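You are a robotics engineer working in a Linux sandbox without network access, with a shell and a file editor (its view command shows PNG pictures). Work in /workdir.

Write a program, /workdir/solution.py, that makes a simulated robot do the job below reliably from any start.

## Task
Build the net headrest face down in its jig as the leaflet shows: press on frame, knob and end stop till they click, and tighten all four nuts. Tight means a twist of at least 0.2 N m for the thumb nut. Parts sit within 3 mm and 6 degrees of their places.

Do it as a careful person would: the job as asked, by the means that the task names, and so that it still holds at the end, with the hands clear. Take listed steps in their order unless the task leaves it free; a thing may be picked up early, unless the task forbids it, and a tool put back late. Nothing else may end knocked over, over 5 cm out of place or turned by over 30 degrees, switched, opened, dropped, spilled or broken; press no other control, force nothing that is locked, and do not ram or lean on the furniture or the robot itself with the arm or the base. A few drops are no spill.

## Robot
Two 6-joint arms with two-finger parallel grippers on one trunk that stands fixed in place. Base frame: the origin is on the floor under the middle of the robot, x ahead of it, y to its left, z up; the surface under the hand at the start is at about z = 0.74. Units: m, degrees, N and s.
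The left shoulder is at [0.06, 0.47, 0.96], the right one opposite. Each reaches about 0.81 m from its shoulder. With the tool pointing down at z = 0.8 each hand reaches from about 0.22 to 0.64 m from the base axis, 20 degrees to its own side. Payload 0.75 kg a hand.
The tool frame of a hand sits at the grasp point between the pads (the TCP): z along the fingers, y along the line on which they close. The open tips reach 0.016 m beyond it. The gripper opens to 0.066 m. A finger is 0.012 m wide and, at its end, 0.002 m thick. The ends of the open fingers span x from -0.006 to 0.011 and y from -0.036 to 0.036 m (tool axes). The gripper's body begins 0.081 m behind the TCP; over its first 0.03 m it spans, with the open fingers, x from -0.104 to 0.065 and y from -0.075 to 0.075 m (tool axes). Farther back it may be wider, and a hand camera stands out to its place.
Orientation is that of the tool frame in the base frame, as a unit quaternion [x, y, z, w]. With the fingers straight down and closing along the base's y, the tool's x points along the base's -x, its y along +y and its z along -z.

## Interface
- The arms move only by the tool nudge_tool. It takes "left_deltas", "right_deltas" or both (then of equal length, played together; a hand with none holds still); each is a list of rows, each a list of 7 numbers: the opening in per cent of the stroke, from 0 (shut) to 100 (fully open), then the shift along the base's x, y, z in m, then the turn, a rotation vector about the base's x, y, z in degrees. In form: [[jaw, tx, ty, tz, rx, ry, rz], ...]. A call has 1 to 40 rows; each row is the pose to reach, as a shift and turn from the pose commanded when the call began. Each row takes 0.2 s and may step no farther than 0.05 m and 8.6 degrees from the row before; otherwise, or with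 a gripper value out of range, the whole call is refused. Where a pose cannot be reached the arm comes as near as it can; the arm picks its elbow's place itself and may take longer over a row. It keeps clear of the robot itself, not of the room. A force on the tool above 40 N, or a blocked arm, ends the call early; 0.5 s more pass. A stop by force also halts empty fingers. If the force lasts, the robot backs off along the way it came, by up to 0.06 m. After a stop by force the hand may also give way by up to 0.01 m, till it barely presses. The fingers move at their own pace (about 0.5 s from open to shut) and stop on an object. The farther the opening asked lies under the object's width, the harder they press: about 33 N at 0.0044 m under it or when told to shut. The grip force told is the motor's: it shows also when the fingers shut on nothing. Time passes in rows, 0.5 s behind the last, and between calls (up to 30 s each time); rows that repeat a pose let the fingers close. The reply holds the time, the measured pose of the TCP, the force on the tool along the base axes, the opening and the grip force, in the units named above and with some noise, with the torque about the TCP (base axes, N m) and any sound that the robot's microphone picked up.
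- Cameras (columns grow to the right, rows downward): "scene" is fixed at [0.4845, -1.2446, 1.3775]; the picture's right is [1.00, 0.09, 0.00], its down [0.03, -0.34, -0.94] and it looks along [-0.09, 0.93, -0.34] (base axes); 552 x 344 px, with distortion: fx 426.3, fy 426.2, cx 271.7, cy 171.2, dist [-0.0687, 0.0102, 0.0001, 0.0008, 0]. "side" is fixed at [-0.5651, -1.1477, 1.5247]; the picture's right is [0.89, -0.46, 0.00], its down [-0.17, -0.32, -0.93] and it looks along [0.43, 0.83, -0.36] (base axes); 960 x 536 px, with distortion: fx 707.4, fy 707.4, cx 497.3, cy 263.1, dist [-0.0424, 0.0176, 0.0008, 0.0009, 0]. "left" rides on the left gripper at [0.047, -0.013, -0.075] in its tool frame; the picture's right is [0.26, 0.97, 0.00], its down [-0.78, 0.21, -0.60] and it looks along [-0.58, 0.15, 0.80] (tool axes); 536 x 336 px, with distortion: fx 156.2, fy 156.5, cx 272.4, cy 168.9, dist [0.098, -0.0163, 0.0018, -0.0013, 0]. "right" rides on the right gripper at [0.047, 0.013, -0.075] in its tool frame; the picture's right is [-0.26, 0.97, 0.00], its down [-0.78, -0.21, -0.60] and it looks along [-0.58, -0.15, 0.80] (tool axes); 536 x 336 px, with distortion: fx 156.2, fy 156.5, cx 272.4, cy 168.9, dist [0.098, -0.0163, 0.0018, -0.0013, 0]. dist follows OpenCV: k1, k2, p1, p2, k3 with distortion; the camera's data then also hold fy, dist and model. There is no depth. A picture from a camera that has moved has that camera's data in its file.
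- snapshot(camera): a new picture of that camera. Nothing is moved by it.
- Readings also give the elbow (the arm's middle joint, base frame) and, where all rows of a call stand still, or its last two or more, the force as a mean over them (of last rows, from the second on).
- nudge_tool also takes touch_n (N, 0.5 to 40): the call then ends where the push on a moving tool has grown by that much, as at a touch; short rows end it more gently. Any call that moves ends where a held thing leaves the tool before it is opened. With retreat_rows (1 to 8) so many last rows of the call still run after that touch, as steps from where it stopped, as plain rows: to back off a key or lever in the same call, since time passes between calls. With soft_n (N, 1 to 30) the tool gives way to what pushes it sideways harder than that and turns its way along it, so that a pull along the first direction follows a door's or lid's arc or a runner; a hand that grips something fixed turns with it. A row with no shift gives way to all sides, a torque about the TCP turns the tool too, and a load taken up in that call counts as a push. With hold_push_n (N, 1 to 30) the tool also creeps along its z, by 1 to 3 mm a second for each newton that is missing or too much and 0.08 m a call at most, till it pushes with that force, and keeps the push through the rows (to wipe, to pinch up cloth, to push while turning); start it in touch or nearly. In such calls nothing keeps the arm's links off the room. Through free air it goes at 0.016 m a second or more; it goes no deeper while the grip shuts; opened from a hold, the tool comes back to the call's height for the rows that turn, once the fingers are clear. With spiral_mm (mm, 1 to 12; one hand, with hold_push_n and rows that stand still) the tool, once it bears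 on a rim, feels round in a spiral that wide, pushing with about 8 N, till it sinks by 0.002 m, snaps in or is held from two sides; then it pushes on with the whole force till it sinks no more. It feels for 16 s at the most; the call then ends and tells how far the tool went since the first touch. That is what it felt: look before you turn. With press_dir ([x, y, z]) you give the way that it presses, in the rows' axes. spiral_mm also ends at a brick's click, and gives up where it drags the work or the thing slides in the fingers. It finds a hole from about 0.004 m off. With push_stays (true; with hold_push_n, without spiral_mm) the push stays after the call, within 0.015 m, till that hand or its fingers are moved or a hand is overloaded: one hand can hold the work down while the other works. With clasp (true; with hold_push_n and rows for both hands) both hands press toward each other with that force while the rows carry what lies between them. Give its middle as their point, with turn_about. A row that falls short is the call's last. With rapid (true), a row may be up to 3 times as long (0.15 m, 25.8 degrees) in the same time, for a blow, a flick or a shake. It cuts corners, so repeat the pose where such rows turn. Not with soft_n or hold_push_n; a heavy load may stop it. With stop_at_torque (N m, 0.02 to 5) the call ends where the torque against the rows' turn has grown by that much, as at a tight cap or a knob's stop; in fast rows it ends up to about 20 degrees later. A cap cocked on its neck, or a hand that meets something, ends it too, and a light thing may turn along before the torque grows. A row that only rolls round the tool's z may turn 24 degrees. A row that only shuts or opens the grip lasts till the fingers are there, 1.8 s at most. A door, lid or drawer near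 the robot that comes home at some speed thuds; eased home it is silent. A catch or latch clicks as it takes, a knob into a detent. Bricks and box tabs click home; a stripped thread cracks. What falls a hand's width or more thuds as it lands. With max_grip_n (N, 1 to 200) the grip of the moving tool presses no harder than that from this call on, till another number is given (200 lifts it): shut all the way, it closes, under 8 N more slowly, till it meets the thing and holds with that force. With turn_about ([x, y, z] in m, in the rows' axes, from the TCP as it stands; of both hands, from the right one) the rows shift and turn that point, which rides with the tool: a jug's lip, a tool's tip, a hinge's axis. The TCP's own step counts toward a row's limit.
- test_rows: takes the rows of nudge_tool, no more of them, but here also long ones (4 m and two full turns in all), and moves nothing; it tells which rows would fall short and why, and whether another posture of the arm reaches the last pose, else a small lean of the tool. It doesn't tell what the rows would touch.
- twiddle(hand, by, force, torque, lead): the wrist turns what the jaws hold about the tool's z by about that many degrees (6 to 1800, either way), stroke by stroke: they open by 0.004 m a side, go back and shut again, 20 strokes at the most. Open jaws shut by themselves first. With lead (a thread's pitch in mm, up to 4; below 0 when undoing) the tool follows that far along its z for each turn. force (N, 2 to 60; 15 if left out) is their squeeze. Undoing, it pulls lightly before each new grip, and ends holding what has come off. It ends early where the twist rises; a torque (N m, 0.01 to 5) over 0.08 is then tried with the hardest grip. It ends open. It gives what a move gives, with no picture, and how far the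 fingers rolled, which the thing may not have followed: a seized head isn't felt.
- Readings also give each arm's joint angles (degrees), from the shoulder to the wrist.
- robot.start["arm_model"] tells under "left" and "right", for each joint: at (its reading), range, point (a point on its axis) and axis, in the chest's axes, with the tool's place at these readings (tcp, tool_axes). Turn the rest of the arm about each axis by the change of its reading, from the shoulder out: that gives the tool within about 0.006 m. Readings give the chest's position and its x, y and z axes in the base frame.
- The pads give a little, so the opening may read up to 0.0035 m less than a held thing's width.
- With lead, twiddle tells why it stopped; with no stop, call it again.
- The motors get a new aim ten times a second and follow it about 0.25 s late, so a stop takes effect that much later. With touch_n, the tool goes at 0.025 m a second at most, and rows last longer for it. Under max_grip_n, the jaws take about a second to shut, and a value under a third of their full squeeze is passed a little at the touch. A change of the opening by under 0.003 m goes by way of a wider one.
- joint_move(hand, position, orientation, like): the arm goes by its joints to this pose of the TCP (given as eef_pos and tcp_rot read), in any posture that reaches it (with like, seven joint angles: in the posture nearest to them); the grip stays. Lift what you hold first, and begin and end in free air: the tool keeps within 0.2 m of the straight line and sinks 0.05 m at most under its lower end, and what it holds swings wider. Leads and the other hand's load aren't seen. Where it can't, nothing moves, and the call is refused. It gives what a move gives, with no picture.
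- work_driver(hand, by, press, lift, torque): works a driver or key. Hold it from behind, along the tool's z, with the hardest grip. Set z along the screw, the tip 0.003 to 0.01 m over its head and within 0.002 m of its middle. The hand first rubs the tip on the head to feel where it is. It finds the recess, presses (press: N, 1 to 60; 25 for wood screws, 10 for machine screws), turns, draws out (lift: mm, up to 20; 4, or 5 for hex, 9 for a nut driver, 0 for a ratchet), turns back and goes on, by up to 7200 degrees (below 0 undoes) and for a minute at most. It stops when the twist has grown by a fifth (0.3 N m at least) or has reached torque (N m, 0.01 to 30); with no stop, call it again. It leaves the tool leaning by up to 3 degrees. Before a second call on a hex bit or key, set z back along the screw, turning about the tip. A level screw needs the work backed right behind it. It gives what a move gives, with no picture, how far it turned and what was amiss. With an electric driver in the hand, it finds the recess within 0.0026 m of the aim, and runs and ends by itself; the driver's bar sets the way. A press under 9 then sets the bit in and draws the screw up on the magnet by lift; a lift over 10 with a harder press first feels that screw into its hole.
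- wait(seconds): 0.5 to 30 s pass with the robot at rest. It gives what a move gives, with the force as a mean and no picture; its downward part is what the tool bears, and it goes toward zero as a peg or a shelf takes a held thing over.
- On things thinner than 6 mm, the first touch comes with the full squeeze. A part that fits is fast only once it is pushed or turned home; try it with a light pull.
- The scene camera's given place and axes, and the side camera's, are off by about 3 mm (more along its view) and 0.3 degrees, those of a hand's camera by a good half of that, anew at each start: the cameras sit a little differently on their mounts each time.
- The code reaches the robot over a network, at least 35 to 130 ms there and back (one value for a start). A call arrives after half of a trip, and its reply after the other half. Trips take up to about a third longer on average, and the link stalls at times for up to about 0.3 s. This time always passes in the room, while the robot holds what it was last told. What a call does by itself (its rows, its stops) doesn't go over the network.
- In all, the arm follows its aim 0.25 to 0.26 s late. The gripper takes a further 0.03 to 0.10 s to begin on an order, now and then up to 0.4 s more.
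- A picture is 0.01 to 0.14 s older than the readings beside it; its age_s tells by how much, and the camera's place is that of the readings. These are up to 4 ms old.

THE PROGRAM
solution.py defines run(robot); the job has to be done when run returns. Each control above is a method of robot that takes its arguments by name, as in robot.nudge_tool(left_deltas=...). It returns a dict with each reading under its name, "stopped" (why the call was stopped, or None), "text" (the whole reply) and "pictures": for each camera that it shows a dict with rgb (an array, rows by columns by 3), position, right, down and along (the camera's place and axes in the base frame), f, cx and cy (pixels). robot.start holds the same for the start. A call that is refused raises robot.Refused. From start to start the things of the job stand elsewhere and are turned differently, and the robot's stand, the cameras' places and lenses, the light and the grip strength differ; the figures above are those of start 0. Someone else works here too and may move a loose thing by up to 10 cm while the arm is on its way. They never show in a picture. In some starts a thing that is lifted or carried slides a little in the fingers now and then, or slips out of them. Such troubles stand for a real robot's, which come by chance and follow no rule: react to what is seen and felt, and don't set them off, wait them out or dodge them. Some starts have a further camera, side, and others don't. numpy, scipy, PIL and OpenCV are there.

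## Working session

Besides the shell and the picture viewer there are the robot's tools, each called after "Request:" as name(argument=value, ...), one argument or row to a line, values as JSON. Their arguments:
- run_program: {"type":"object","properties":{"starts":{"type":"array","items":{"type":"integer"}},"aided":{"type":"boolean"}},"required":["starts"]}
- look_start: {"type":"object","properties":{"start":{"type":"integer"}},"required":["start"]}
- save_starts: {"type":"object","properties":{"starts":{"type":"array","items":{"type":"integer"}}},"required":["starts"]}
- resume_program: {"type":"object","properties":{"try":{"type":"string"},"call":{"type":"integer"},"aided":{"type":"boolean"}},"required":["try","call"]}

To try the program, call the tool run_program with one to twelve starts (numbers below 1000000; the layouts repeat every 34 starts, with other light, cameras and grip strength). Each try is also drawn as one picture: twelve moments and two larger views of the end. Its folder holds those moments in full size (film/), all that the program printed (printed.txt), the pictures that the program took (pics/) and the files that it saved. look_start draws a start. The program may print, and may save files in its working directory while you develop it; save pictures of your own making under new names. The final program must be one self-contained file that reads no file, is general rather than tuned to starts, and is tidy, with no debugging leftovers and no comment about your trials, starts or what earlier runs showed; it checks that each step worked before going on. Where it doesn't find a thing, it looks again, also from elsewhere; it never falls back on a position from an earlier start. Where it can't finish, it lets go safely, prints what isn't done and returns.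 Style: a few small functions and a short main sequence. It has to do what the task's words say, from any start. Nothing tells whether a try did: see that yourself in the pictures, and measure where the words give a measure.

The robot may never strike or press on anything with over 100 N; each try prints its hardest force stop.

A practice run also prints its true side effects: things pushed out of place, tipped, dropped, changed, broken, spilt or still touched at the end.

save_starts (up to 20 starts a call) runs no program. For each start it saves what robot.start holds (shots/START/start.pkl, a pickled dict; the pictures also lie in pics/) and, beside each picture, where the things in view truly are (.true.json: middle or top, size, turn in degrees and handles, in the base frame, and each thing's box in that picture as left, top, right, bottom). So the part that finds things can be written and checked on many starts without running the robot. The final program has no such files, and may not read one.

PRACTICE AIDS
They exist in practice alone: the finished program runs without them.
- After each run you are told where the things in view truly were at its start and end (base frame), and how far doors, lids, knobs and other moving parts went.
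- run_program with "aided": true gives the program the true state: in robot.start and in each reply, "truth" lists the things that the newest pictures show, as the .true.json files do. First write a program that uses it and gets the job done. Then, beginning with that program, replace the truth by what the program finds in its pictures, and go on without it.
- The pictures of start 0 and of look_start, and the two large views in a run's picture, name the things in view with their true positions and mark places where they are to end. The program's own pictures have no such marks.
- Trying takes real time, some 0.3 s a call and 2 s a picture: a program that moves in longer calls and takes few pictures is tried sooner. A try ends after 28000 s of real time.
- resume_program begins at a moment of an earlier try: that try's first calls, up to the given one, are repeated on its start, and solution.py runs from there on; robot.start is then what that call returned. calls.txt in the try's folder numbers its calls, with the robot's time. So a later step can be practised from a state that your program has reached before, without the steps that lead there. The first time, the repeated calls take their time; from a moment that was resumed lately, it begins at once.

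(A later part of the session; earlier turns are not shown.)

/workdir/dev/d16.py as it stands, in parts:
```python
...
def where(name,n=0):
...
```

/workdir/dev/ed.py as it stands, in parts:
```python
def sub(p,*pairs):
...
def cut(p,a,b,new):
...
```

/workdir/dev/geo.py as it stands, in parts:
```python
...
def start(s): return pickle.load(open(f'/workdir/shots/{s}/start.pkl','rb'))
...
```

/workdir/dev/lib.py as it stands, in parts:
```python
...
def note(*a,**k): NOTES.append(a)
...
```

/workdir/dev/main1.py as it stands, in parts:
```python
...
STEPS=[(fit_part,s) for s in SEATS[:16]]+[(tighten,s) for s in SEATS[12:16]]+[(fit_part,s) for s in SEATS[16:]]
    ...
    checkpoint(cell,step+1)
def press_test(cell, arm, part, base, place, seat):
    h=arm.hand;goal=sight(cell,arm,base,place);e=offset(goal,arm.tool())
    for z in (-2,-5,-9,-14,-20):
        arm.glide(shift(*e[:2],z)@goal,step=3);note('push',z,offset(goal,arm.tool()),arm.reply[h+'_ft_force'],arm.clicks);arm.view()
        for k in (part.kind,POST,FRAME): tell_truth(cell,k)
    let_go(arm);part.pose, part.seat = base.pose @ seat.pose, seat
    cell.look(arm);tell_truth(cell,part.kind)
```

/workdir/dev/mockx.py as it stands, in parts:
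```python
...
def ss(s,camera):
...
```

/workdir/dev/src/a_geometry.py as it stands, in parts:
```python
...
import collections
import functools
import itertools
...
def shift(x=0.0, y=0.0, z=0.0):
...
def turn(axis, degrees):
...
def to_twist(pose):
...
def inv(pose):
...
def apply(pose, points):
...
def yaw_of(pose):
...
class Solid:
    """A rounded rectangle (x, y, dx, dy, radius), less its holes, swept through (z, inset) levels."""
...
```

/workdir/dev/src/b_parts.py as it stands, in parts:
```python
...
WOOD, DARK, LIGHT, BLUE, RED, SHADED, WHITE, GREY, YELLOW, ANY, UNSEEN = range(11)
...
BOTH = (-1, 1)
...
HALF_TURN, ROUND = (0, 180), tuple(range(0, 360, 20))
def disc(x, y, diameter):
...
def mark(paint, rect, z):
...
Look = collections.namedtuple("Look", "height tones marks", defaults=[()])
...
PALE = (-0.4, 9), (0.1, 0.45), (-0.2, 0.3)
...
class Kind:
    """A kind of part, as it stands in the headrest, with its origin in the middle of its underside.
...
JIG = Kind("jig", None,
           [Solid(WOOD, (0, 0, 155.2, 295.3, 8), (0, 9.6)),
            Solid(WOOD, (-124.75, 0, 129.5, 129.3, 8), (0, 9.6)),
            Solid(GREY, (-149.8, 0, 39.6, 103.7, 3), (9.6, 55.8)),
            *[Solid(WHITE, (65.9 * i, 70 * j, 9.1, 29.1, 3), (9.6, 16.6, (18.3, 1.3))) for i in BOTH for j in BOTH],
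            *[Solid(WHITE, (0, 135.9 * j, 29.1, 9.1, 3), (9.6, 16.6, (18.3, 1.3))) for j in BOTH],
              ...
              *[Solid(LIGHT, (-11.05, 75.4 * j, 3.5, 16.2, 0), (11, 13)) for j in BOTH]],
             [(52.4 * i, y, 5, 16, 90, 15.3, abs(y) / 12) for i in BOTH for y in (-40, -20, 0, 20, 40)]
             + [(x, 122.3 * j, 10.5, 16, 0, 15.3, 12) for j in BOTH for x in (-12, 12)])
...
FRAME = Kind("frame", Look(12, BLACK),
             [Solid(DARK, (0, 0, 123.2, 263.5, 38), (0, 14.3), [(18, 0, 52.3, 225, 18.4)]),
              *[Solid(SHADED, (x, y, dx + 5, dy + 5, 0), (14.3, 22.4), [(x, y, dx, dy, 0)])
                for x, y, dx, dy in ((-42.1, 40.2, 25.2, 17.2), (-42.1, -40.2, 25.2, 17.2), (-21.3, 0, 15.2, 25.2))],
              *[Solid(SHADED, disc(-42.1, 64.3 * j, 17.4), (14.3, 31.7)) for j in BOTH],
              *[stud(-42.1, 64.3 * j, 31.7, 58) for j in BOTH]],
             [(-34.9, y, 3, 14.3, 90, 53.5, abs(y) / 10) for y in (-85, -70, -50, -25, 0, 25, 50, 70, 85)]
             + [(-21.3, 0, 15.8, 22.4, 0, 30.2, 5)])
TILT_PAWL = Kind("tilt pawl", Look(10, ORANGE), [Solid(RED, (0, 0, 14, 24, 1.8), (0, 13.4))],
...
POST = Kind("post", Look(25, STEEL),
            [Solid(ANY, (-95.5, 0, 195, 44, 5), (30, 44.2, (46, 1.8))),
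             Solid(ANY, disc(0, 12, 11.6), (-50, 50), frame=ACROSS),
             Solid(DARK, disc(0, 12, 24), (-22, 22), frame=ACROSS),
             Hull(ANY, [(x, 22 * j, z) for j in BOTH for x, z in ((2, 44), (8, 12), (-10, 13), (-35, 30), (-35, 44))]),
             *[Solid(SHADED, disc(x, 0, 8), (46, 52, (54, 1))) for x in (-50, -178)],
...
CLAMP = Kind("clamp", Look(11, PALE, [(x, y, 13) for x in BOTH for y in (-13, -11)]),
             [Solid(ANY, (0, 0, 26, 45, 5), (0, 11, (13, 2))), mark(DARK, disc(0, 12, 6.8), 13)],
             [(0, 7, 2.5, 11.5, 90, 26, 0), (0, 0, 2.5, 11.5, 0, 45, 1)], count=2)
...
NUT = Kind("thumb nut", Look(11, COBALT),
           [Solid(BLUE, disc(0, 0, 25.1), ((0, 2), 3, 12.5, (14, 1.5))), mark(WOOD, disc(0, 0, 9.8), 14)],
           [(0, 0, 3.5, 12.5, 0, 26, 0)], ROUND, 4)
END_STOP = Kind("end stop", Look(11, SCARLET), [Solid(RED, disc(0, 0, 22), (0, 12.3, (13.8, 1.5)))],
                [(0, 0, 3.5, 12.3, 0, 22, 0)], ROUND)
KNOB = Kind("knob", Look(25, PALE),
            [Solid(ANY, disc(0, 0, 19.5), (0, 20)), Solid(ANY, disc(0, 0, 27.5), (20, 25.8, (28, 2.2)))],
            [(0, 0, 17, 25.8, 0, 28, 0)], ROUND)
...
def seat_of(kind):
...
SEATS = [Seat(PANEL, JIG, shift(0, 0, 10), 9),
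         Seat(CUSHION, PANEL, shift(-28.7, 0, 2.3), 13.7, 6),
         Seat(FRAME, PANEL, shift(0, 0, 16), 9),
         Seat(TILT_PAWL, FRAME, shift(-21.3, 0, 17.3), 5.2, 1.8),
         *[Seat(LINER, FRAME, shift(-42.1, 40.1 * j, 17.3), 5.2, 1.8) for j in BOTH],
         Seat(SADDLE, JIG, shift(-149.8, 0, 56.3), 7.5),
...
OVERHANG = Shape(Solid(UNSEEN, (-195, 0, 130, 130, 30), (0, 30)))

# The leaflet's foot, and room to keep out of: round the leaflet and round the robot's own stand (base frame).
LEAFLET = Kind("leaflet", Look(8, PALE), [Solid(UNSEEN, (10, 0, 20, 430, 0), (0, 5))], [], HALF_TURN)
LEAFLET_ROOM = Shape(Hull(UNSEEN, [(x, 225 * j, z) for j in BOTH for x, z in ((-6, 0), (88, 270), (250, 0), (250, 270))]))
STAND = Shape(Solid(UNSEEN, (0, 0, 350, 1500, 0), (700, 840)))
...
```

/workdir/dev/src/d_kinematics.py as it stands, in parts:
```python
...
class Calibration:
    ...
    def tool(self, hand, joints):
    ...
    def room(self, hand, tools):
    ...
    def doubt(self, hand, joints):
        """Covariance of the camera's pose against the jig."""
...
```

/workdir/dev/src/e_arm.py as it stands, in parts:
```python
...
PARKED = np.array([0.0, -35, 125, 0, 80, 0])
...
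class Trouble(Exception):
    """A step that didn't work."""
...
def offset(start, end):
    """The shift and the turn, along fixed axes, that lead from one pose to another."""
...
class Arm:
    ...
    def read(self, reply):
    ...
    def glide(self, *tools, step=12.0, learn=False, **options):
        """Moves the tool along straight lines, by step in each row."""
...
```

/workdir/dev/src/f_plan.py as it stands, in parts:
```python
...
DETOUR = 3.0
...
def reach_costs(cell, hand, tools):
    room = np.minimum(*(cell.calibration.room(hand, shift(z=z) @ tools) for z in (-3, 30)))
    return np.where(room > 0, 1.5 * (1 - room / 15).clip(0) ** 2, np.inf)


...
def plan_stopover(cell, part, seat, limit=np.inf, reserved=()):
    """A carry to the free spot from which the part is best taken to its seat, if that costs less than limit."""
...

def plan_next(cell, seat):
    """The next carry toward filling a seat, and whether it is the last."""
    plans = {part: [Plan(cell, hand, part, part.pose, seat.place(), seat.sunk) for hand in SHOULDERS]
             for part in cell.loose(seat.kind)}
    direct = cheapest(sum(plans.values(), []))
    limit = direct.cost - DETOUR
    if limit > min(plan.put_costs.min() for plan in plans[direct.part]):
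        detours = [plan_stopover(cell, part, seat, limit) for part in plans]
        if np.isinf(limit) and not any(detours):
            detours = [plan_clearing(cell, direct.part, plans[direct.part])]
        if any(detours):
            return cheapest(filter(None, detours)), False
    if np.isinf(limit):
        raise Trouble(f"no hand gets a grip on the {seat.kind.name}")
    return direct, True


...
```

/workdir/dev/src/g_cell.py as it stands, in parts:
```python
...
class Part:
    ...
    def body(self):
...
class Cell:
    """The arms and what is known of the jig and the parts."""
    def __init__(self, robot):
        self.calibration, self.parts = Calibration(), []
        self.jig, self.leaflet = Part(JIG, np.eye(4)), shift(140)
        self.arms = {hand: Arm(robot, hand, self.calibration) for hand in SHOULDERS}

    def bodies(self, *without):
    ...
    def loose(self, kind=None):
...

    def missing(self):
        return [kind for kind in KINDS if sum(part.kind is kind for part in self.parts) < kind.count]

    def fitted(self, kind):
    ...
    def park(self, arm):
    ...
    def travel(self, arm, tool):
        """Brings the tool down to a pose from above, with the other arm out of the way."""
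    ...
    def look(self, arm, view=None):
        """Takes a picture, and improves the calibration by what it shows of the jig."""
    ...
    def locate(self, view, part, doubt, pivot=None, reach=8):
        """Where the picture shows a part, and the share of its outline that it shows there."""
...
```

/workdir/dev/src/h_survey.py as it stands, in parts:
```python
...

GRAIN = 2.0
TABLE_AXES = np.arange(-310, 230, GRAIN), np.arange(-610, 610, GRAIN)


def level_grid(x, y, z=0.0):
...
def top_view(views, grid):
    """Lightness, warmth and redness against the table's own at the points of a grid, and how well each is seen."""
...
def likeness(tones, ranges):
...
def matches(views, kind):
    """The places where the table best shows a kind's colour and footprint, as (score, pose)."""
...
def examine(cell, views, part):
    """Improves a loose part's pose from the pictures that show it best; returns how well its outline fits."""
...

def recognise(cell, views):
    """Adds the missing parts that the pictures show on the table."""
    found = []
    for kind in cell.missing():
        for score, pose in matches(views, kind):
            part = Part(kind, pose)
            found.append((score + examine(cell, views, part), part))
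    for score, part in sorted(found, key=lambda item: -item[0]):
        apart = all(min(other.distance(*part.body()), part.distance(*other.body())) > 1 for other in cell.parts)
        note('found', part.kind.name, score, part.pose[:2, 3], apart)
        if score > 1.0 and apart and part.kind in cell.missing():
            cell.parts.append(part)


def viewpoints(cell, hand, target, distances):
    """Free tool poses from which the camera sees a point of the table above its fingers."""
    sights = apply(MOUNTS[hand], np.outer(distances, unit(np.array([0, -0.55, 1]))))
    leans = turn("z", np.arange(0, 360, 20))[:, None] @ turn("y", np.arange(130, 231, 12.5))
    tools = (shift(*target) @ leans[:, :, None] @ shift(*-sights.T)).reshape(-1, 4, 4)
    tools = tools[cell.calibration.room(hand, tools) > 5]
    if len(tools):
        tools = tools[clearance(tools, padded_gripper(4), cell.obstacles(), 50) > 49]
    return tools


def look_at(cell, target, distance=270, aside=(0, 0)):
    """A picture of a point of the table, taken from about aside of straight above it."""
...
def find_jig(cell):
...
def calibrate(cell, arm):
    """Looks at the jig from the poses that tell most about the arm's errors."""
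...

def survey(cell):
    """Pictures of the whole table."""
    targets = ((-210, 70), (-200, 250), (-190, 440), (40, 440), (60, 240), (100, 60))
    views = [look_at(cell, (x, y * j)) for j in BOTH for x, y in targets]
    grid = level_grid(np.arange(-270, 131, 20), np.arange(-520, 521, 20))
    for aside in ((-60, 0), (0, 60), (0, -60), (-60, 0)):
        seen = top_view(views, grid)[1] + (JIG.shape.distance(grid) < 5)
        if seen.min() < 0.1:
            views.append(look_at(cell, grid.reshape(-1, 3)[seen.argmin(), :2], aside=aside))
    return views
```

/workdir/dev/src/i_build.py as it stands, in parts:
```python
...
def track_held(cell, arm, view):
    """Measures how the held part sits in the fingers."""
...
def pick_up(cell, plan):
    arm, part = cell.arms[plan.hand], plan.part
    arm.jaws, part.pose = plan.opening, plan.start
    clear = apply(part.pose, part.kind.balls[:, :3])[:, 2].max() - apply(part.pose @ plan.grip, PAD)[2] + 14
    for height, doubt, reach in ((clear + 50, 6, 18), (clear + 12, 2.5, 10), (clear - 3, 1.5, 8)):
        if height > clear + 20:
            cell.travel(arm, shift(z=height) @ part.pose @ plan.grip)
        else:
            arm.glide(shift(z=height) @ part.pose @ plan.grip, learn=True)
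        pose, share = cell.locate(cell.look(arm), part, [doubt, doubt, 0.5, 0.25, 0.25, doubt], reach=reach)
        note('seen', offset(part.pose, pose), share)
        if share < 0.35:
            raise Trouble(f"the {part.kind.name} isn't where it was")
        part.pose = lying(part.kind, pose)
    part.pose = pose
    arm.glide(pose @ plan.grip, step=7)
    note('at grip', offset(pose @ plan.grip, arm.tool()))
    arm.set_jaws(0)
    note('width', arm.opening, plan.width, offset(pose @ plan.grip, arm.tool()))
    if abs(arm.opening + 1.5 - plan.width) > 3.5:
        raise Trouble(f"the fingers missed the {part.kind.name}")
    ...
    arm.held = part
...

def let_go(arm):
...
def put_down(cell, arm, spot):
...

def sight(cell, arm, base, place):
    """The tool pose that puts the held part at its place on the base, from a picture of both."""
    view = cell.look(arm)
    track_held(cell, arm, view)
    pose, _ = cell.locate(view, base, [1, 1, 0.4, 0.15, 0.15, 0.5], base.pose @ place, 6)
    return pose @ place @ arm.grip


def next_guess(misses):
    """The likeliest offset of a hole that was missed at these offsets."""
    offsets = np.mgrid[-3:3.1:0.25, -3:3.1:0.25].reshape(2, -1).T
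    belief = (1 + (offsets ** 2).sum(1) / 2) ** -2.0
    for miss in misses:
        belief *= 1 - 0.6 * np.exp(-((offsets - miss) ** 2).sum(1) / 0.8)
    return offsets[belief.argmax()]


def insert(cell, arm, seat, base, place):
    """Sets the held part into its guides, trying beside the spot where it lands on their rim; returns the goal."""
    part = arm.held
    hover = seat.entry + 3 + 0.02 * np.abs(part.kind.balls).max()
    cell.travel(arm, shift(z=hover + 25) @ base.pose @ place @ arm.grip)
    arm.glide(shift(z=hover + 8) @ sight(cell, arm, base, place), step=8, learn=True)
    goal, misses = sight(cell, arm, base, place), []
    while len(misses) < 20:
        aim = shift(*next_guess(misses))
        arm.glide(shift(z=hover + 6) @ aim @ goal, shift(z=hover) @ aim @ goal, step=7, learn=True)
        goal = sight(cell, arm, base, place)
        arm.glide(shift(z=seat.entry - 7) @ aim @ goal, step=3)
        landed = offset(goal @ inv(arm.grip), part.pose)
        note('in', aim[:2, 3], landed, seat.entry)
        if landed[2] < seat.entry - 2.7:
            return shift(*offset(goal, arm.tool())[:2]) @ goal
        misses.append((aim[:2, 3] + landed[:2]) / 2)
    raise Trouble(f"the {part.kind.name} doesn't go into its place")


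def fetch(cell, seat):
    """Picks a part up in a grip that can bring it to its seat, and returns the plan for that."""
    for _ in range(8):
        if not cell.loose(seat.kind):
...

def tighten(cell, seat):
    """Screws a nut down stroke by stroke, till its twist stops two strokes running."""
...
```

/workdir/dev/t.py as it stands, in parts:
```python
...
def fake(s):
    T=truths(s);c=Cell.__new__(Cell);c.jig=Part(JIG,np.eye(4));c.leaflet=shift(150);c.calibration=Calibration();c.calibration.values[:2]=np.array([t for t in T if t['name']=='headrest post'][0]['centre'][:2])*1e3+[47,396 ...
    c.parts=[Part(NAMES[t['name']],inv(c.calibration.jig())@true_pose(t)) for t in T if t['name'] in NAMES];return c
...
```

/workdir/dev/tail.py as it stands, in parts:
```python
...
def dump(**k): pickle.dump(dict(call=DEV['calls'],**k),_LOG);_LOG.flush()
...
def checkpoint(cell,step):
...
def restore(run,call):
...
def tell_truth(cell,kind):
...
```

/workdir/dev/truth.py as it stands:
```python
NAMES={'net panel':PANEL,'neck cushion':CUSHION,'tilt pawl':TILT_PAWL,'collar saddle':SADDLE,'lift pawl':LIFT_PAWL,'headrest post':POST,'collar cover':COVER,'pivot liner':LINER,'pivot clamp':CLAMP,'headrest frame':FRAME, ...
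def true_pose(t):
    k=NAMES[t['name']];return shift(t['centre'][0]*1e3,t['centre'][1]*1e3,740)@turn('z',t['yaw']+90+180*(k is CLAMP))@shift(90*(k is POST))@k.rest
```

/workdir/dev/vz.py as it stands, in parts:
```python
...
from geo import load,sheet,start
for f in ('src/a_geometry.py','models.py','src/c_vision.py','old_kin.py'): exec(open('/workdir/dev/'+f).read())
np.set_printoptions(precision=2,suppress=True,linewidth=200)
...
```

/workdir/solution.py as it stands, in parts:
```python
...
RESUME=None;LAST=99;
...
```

View /workdir/dev/m.png

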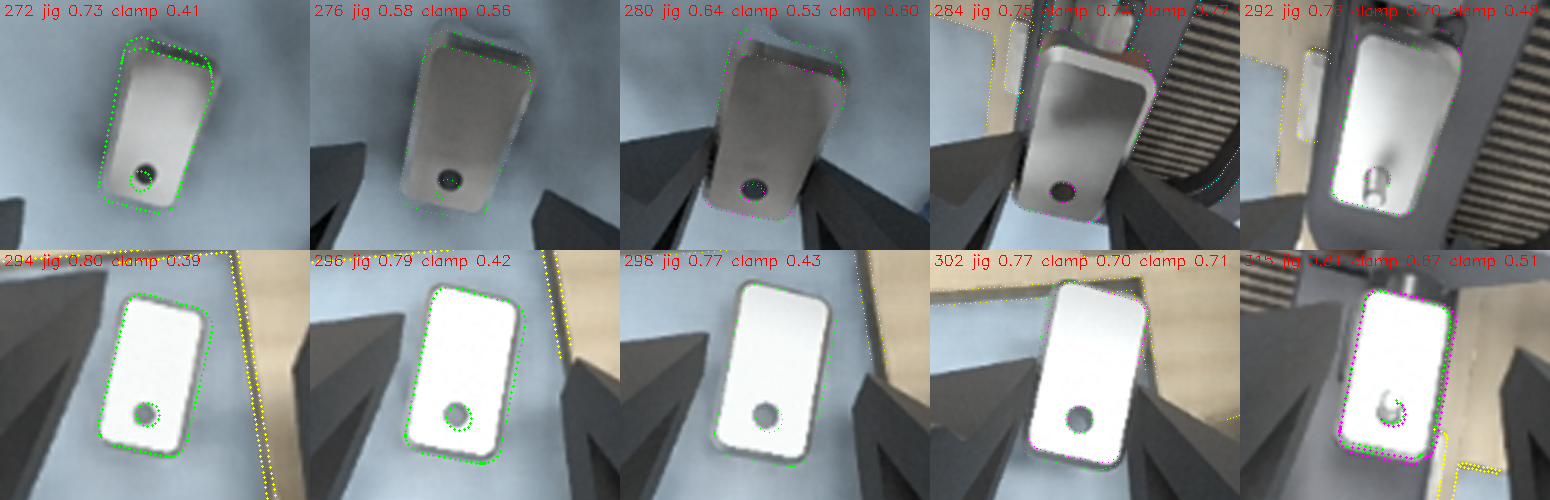

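```bash
cd /workdir/dev; cat > /tmp/e.py <<'EOF'
import sys;sys.path.insert(0,'/workdir/dev')
from ed import *
sub('src/b_parts.py',('(0, 11, (13, 2))), mark(DARK, disc(0, 12, 6.8), 13)],','(0, 11, (12.9, 2))), mark(ANY, (0, 0, 23, 42, 3.5), 13),\n              *[mark(DARK, disc(0, 12, 6.6), 13)] * 4],'),
('LEAFLET = Kind("leaflet", Look(8, PALE), [Solid(UNSEEN, (10, 0, 20, 430, 0), (0, 5))], [], HALF_TURN)\nLEAFLET_ROOM','LEAFLET'),("# The leaflet's foot, and room to keep out of: round the leaflet and","# Room to keep out of: round the leaflet (from the middle of its lower edge) and"),
('abs(y) / 10) for y in (-85, -70, -50, -25, 0, 25, 50, 70, 85)]','(y / 20) ** 2) for y in range(-60, 61, 15)]'),('30.2, 5)]','30.2, 9)]'),('abs(y) / 12) for i in BOTH for y in (-40, -20, 0, 20, 40)]','(y / 24) ** 2) for i in BOTH for y in range(-60, 61, 20)]'))
sub('src/g_cell.py',('LEAFLET_ROOM','LEAFLET'),('''    def missing(''','''    def forget(self, part):
        self.parts.remove(part)
        self.last_seen = apply(part.pose, part.kind.middle)[:2]

    def missing('''),('shift(140)\n','shift(140)\n        self.last_seen = None\n'))
sub('src/f_plan.py',('np.where(room > 0, 1.5 * (1 - room / 15).clip(0) ** 2, np.inf)','np.where(room > 0, 1.5 * (1 - room / 15).clip(0) ** 2 + 10 * (1 - room / 6).clip(0) ** 2, np.inf)'),
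('def plan_next(cell, seat):','def plan_next(cell, seat, detours_left):'),
('''    if limit > min(plan.put_costs.min() for plan in plans[direct.part]):
''','''    best = min(plan.put_costs.min() for plan in plans[direct.part])
    if detours_left and limit > best:
'''),('if np.isinf(limit) and not any(detours):','if limit > best + 2 * DETOUR and not any(detours):'))
cut('src/h_survey.py','def recognise','def viewpoints','''def recognise(cell, views, sure):
    """Adds the missing parts that the pictures show with a score above sure, and returns the doubtful ones."""
    def fits_in(part):
        return part.kind in cell.missing() and all(
            min(other.distance(*part.body()), part.distance(*other.body())) > 1 for other in cell.parts)

    found = [(score, Part(kind, pose)) for kind in cell.missing() for score, pose in matches(views, kind)]
    scores = {part: score + examine(cell, views, part) for score, part in found if fits_in(part)}
    ranking = sorted(scores, key=scores.get, reverse=True)
    for part in ranking:
        if scores[part] > sure and fits_in(part):
            note('found', part.kind.name, scores[part], part.pose[:2, 3], yaw_of(part.pose))
            cell.parts.append(part)
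    return [part for part in ranking if scores[part] > 0.7 and fits_in(part)]


def find_leaflet(views):
    """The pose of the leaflet's lower edge: the line beyond the jig where the table's blue gives way to paper."""
    poses = (shift(*np.mgrid[110:215:3, -45:46:15])[..., None, :, :] @ turn("z", range(-14, 15, 2))).reshape(-1, 4, 4)
    before, beyond = (likeness(top_view(views, apply(poses, [(x, y, 0) for y in range(-200, 201, 20)]))[0], PALE)
                      for x in (-5, 5))
    note('leaflet', (beyond - before).mean(1).max(), to_twist(poses[(beyond - before).mean(1).argmax()]))
    return poses[(beyond - before).mean(1).argmax()]


''')
cut('src/h_survey.py','def survey',None,'''def survey(cell, aside):
    """Pictures of the whole table."""
    targets = ((-210, 70), (-200, 250), (-190, 440), (40, 440), (60, 240), (100, 60))
    views = [look_at(cell, (x, y * j), aside=aside) for j in BOTH for x, y in targets]
    grid = level_grid(np.arange(-270, 131, 20), np.arange(-520, 521, 20))
    for aside in ASIDES:
        seen = top_view(views, grid)[1] + (JIG.shape.distance(grid) < 5)
        if seen.min() < 0.1:
            views.append(look_at(cell, grid.reshape(-1, 3)[seen.argmin(), :2], aside=aside))
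    cell.leaflet = find_leaflet(views)
    return views


def identify(cell, views):
    """Adds the missing parts that the pictures show, after a closer look at those that they leave in doubt."""
    for part in recognise(cell, views, 1.35)[:5]:
        if part.kind in cell.missing():
            middle, distance = apply(part.pose, part.kind.middle)[:2], 150 + np.abs(part.kind.balls).max()
            recognise(cell, [look_at(cell, middle, distance, (0, 40 * j)) for j in BOTH], 1.15)


def search(cell, kind):
    """Looks for a part where one was last seen, then all over the table from several sides."""
    if cell.last_seen is not None:
        identify(cell, [look_at(cell, np.clip(cell.last_seen + [0, 60 * j], (-230, -480), (60, 480))) for j in BOTH])
    for aside in ASIDES:
        if not cell.loose(kind):
            views = survey(cell, aside)
            cell.parts = [part for part in cell.parts if part.seat]
            identify(cell, views)
    if not cell.loose(kind):
        raise Trouble(f"no {kind.name} is to be seen")


''')
sub('src/h_survey.py',('GRAIN = 2.0\n','GRAIN = 2.0\nASIDES = (0, 0), (-60, 50), (-60, -50)\n'))
cut('src/i_build.py','def sight','def tighten','''def sight(cell, arm, base, place):
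    """The tool pose that puts the held part at its place on the base, from a picture of both."""
    view = cell.look(arm)
    track_held(cell, arm, view)
    pose, _ = cell.locate(view, base, [1, 1, 0.4, 0.15, 0.15, 0.5], base.pose @ place, 6)
    tips = min(4, 130 / np.abs(arm.held.kind.balls).max()) * np.mgrid[-1:1:9j, -1:1:9j].reshape(2, -1)
    goals = pose @ place @ turn("x", tips[0]) @ turn("y", tips[1]) @ arm.grip
    short = -cell.calibration.room(arm.hand, shift(z=-4) @ goals)
    return goals[np.argmin(np.hypot(*tips) + 5 * short.clip(0))]


def insert(cell, arm, seat, base, place):
    """Sets the held part into its guides, trying round the spot where it lands on their rim."""
    part = arm.held
    hover = seat.entry + 3 + 0.02 * np.abs(part.kind.balls).max()
    cell.travel(arm, shift(z=hover + 25) @ base.pose @ place @ arm.grip)
    arm.glide(shift(z=hover + 8) @ sight(cell, arm, base, place), step=8, learn=True)
    goal = sight(cell, arm, base, place)
    for attempt in range(22):
        aim = shift(*apply(turn("z", 137.5 * attempt), (0.45 * np.sqrt(attempt), 0, 0)))
        arm.glide(shift(z=hover + 6) @ aim @ goal, shift(z=hover) @ aim @ goal, step=7, learn=True)
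        goal = sight(cell, arm, base, place)
        arm.glide(shift(z=seat.entry - 7) @ aim @ goal, step=3)
        landed = offset(goal @ inv(arm.grip), part.pose)
        note('in', aim[:2, 3], landed, seat.entry)
        if landed[2] < seat.entry - 2.7:
            arm.glide(shift(*offset(goal, arm.tool())[:2], seat.sunk or -4) @ goal, step=4)
            landed = offset(sight(cell, arm, base, place) @ inv(arm.grip), part.pose)
            note('down', landed, seat.sunk, arm.clicks)
            if landed[2] < seat.sunk + 2.3 or part.kind in (FRAME, END_STOP, KNOB):
                return
    raise Trouble(f"the {part.kind.name} doesn't go into its place")


def move_aside(cell, plan):
    pick_up(cell, plan)
    put_down(cell, cell.arms[plan.hand], plan.goal)


def fetch(cell, seat):
    """Picks a part up in a grip that can bring it to its seat, and returns the plan for that."""
    for kind in cell.missing():
        if kind in cell.missing() and (kind is seat.kind or cell.last_seen is not None):
            search(cell, kind)
    for part in cell.loose():
        if seat.kind is POST and part.distance(OVERHANG, np.eye(4)) < 0:
            if plan := plan_stopover(cell, part, seat_of(part.kind)):
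                move_aside(cell, plan)
    for detours_left in range(7, -1, -1):
        plan, last = plan_next(cell, seat, detours_left)
        if last:
            pick_up(cell, plan)
            return plan
        move_aside(cell, plan)


def fit_part(cell, seat):
    plan, base = fetch(cell, seat), cell.fitted(seat.base)
    arm, part, place = cell.arms[plan.hand], plan.part, seat.pose @ inv(seat.place()) @ plan.goal
    arm.clicks = 0
    insert(cell, arm, seat, base, place)
    if part.kind in (KNOB, END_STOP):
        return press_test(cell, arm, part, base, place, seat)
    let_go(arm)
    part.pose, part.seat = base.pose @ seat.pose @ shift(z=5.7 * (part.kind is NUT)), seat
    view = cell.look(arm)
    pose, share = cell.locate(view, part, [1.5, 1.5, 2, 2, 2, 1.5])
    note('rest', offset(part.pose, pose), share)
    part.pose, share = cell.locate(view, part, [1, 1, 0.01, 0.01, 0.01, 1])


''')
sub('src/i_build.py',('''    arm.jaws, part.pose = plan.opening, plan.start
''','''    note('plan', part.kind.name, plan.hand, plan.cost, plan.grip[:3, 3], Rotation.from_matrix(plan.grip[:3, :3]).as_euler('ZXY', True), plan.goal[:3, 3])
    arm.jaws, part.pose, arm.source = plan.opening, plan.start, plan.start
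'''),('''        if share < 0.35:
''','''        if share < 0.35:
            cell.forget(part)
'''),('''> 3.5:
''','''> 3.5:
        cell.forget(part)
'''))
s=open('/workdir/dev/src/i_build.py').read()
open('/workdir/dev/src/i_build.py','w').write(s+'''

def recover(cell):
    """Lays back what a hand still holds, and opens and lifts the hands."""
    for arm in cell.arms.values():
        part = arm.held
        if part and arm.opening > 8:
            with contextlib.suppress(Trouble):
                arm.glide(shift(z=35) @ arm.tool(), step=8)
                put_down(cell, arm, arm.source)
        if part:
            cell.forget(part)
        if arm.jaws == 0:
            with contextlib.suppress(Trouble):
                let_go(arm)


''')
sub('src/a_geometry.py',('import functools','import contextlib\nimport functools'))
s=open('/workdir/dev/main1.py').read()
open('/workdir/dev/main4.py','w').write('''STEPS=[(fit_part,s) for s in SEATS[:16]]+[(tighten,s) for s in SEATS[12:16] if TIGHT]+[(fit_part,s) for s in SEATS[16:]]
def run(robot):
    if RESUME: cell,first=restore(*RESUME)
    else:
        cell,first=Cell(robot),0;find_jig(cell)
        cell.true_jig=np.array([t for t in robot.start['truth'] if t['name']=='headrest post'][0]['centre'][:2])*1e3+[47,395]
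        for arm in cell.arms.values(): calibrate(cell,arm)
        dump(kind='survey',truth=robot.start['truth'])
    for step in range(first,min(LAST,len(STEPS))):
        checkpoint(cell,step);job,seat=STEPS[step]
        for k in range(4):
            try: job(cell,seat);break
            except Trouble as e:
                note('TROUBLE',e,show=True);tell_truth(cell,seat.kind)
                for a in cell.arms.values():
                    if np.abs(a.joints-PARKED).max()>5: a.view();tell_truth(cell,seat.kind)
                recover(cell)
                if k==3 or 'to be seen' in str(e): return
        tell_truth(cell,seat.kind)
    for a in cell.arms.values(): cell.park(a)
    checkpoint(cell,step+1)
'''+s[s.index('def press_test'):])
EOF
python /tmp/e.py; cat >> mockx.py <<'EOF'
def ident(cell,views):
    T=m.start['truth']+ss(m,'left')['truth'];j=np.array([t for t in T if t['name']=='headrest post'][0]['centre'][:2])*1e3+[47,395]
    cell.parts=[Part(NAMES[t['name']],shift(*-j,-740)@true_pose(t)) for t in T]
G['identify']=ident;G['find_leaflet']=lambda v:shift(160)
EOF
python rec.py "RUNS[2:7]" | grep -o "^[0-9]* \|clam [^k]*" | xargs; sed -i 's/shift(150)/shift(158)/' t.py;  (python t.py "[2,3,7,27,8,1,24]" > a.txt &  python t.py "[4,9,18,31,26,28]" > b.txt; wait); cat a.txt; tail -n +2 b.txt
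```

```text
    panel   cushion frame   pawl    liner   liner   saddle  pawl    post    clamp   clamp   cover   nut     nut     nut     nut     stop    knob   Traceback (most recent call last):
  File "/workdir/dev/rec.py", line 6, in <module>
    V,P,F=sdata(r,s);c=fakecell();t0=time.time();NOTES.clear();recognise(c,V);o=[]
                                                               ~~~~~~~~~^^^^^
TypeError: recognise() missing 1 required positional argument: 'sure'
Traceback (most recent call last):
  File "/workdir/dev/t.py", line 15, in <module>
    pl,last=plan_next(c,seat);pl.part.pose=pl.goal
            ~~~~~~~~~^^^^^^^^
TypeError: plan_next() missing 1 required positional argument: 'detours_left'
Traceback (most recent call last):
  File "/workdir/dev/t.py", line 15, in <module>
    pl,last=plan_next(c,seat);pl.part.pose=pl.goal
            ~~~~~~~~~^^^^^^^^
TypeError: plan_next() missing 1 required positional argument: 'detours_left'
```

```bash
cd /workdir; ls dev dev/src; wc -l dev/src/*.py; cat dev/mk.sh
```

```text
dev:
a.txt
armfit.py
b.txt
ba.py
boot.pkl
boot.py
cal.pkl
cal.py
d16.py
dv.py
ed.py
fr.py
fr2.py
fr3.py
geo.py
jig.pkl
jigba.py
lag.py
leaflet.png
leaflet_flat.png
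lib.py
m.png
main1.py
main2.py
main3.py
main4.py
mk.sh
mock.py
mockx.py
models.py
mosaic.py
old_kin.py
pba.py
q.py
rec.py
src
sv.py
t.py
t2.py
tail.py
top.py
truth.py
vz.py
x1.py
x2.py
x3.py
x4.py
x5.py
x6.py
x7.py
xlib.py

dev/src:
a_geometry.py
b_parts.py
c_vision.py
d_kinematics.py
e_arm.py
f_plan.py
g_cell.py
h_survey.py
i_build.py
  212 dev/src/a_geometry.py
  181 dev/src/b_parts.py
  142 dev/src/c_vision.py
  123 dev/src/d_kinematics.py
  139 dev/src/e_arm.py
  221 dev/src/f_plan.py
   75 dev/src/g_cell.py
  231 dev/src/h_survey.py
  173 dev/src/i_build.py
 1497 total
#!/bin/bash
# mk.sh main.py "RESUME=None;LAST=3"
cd /workdir/dev; (cat src/*.py truth.py; echo "RESUME=None;LAST=99;$2"; [ -n "$1" ] && cat $1; cat tail.py) > ../solution.py; python -m py_compile ../solution.py
```

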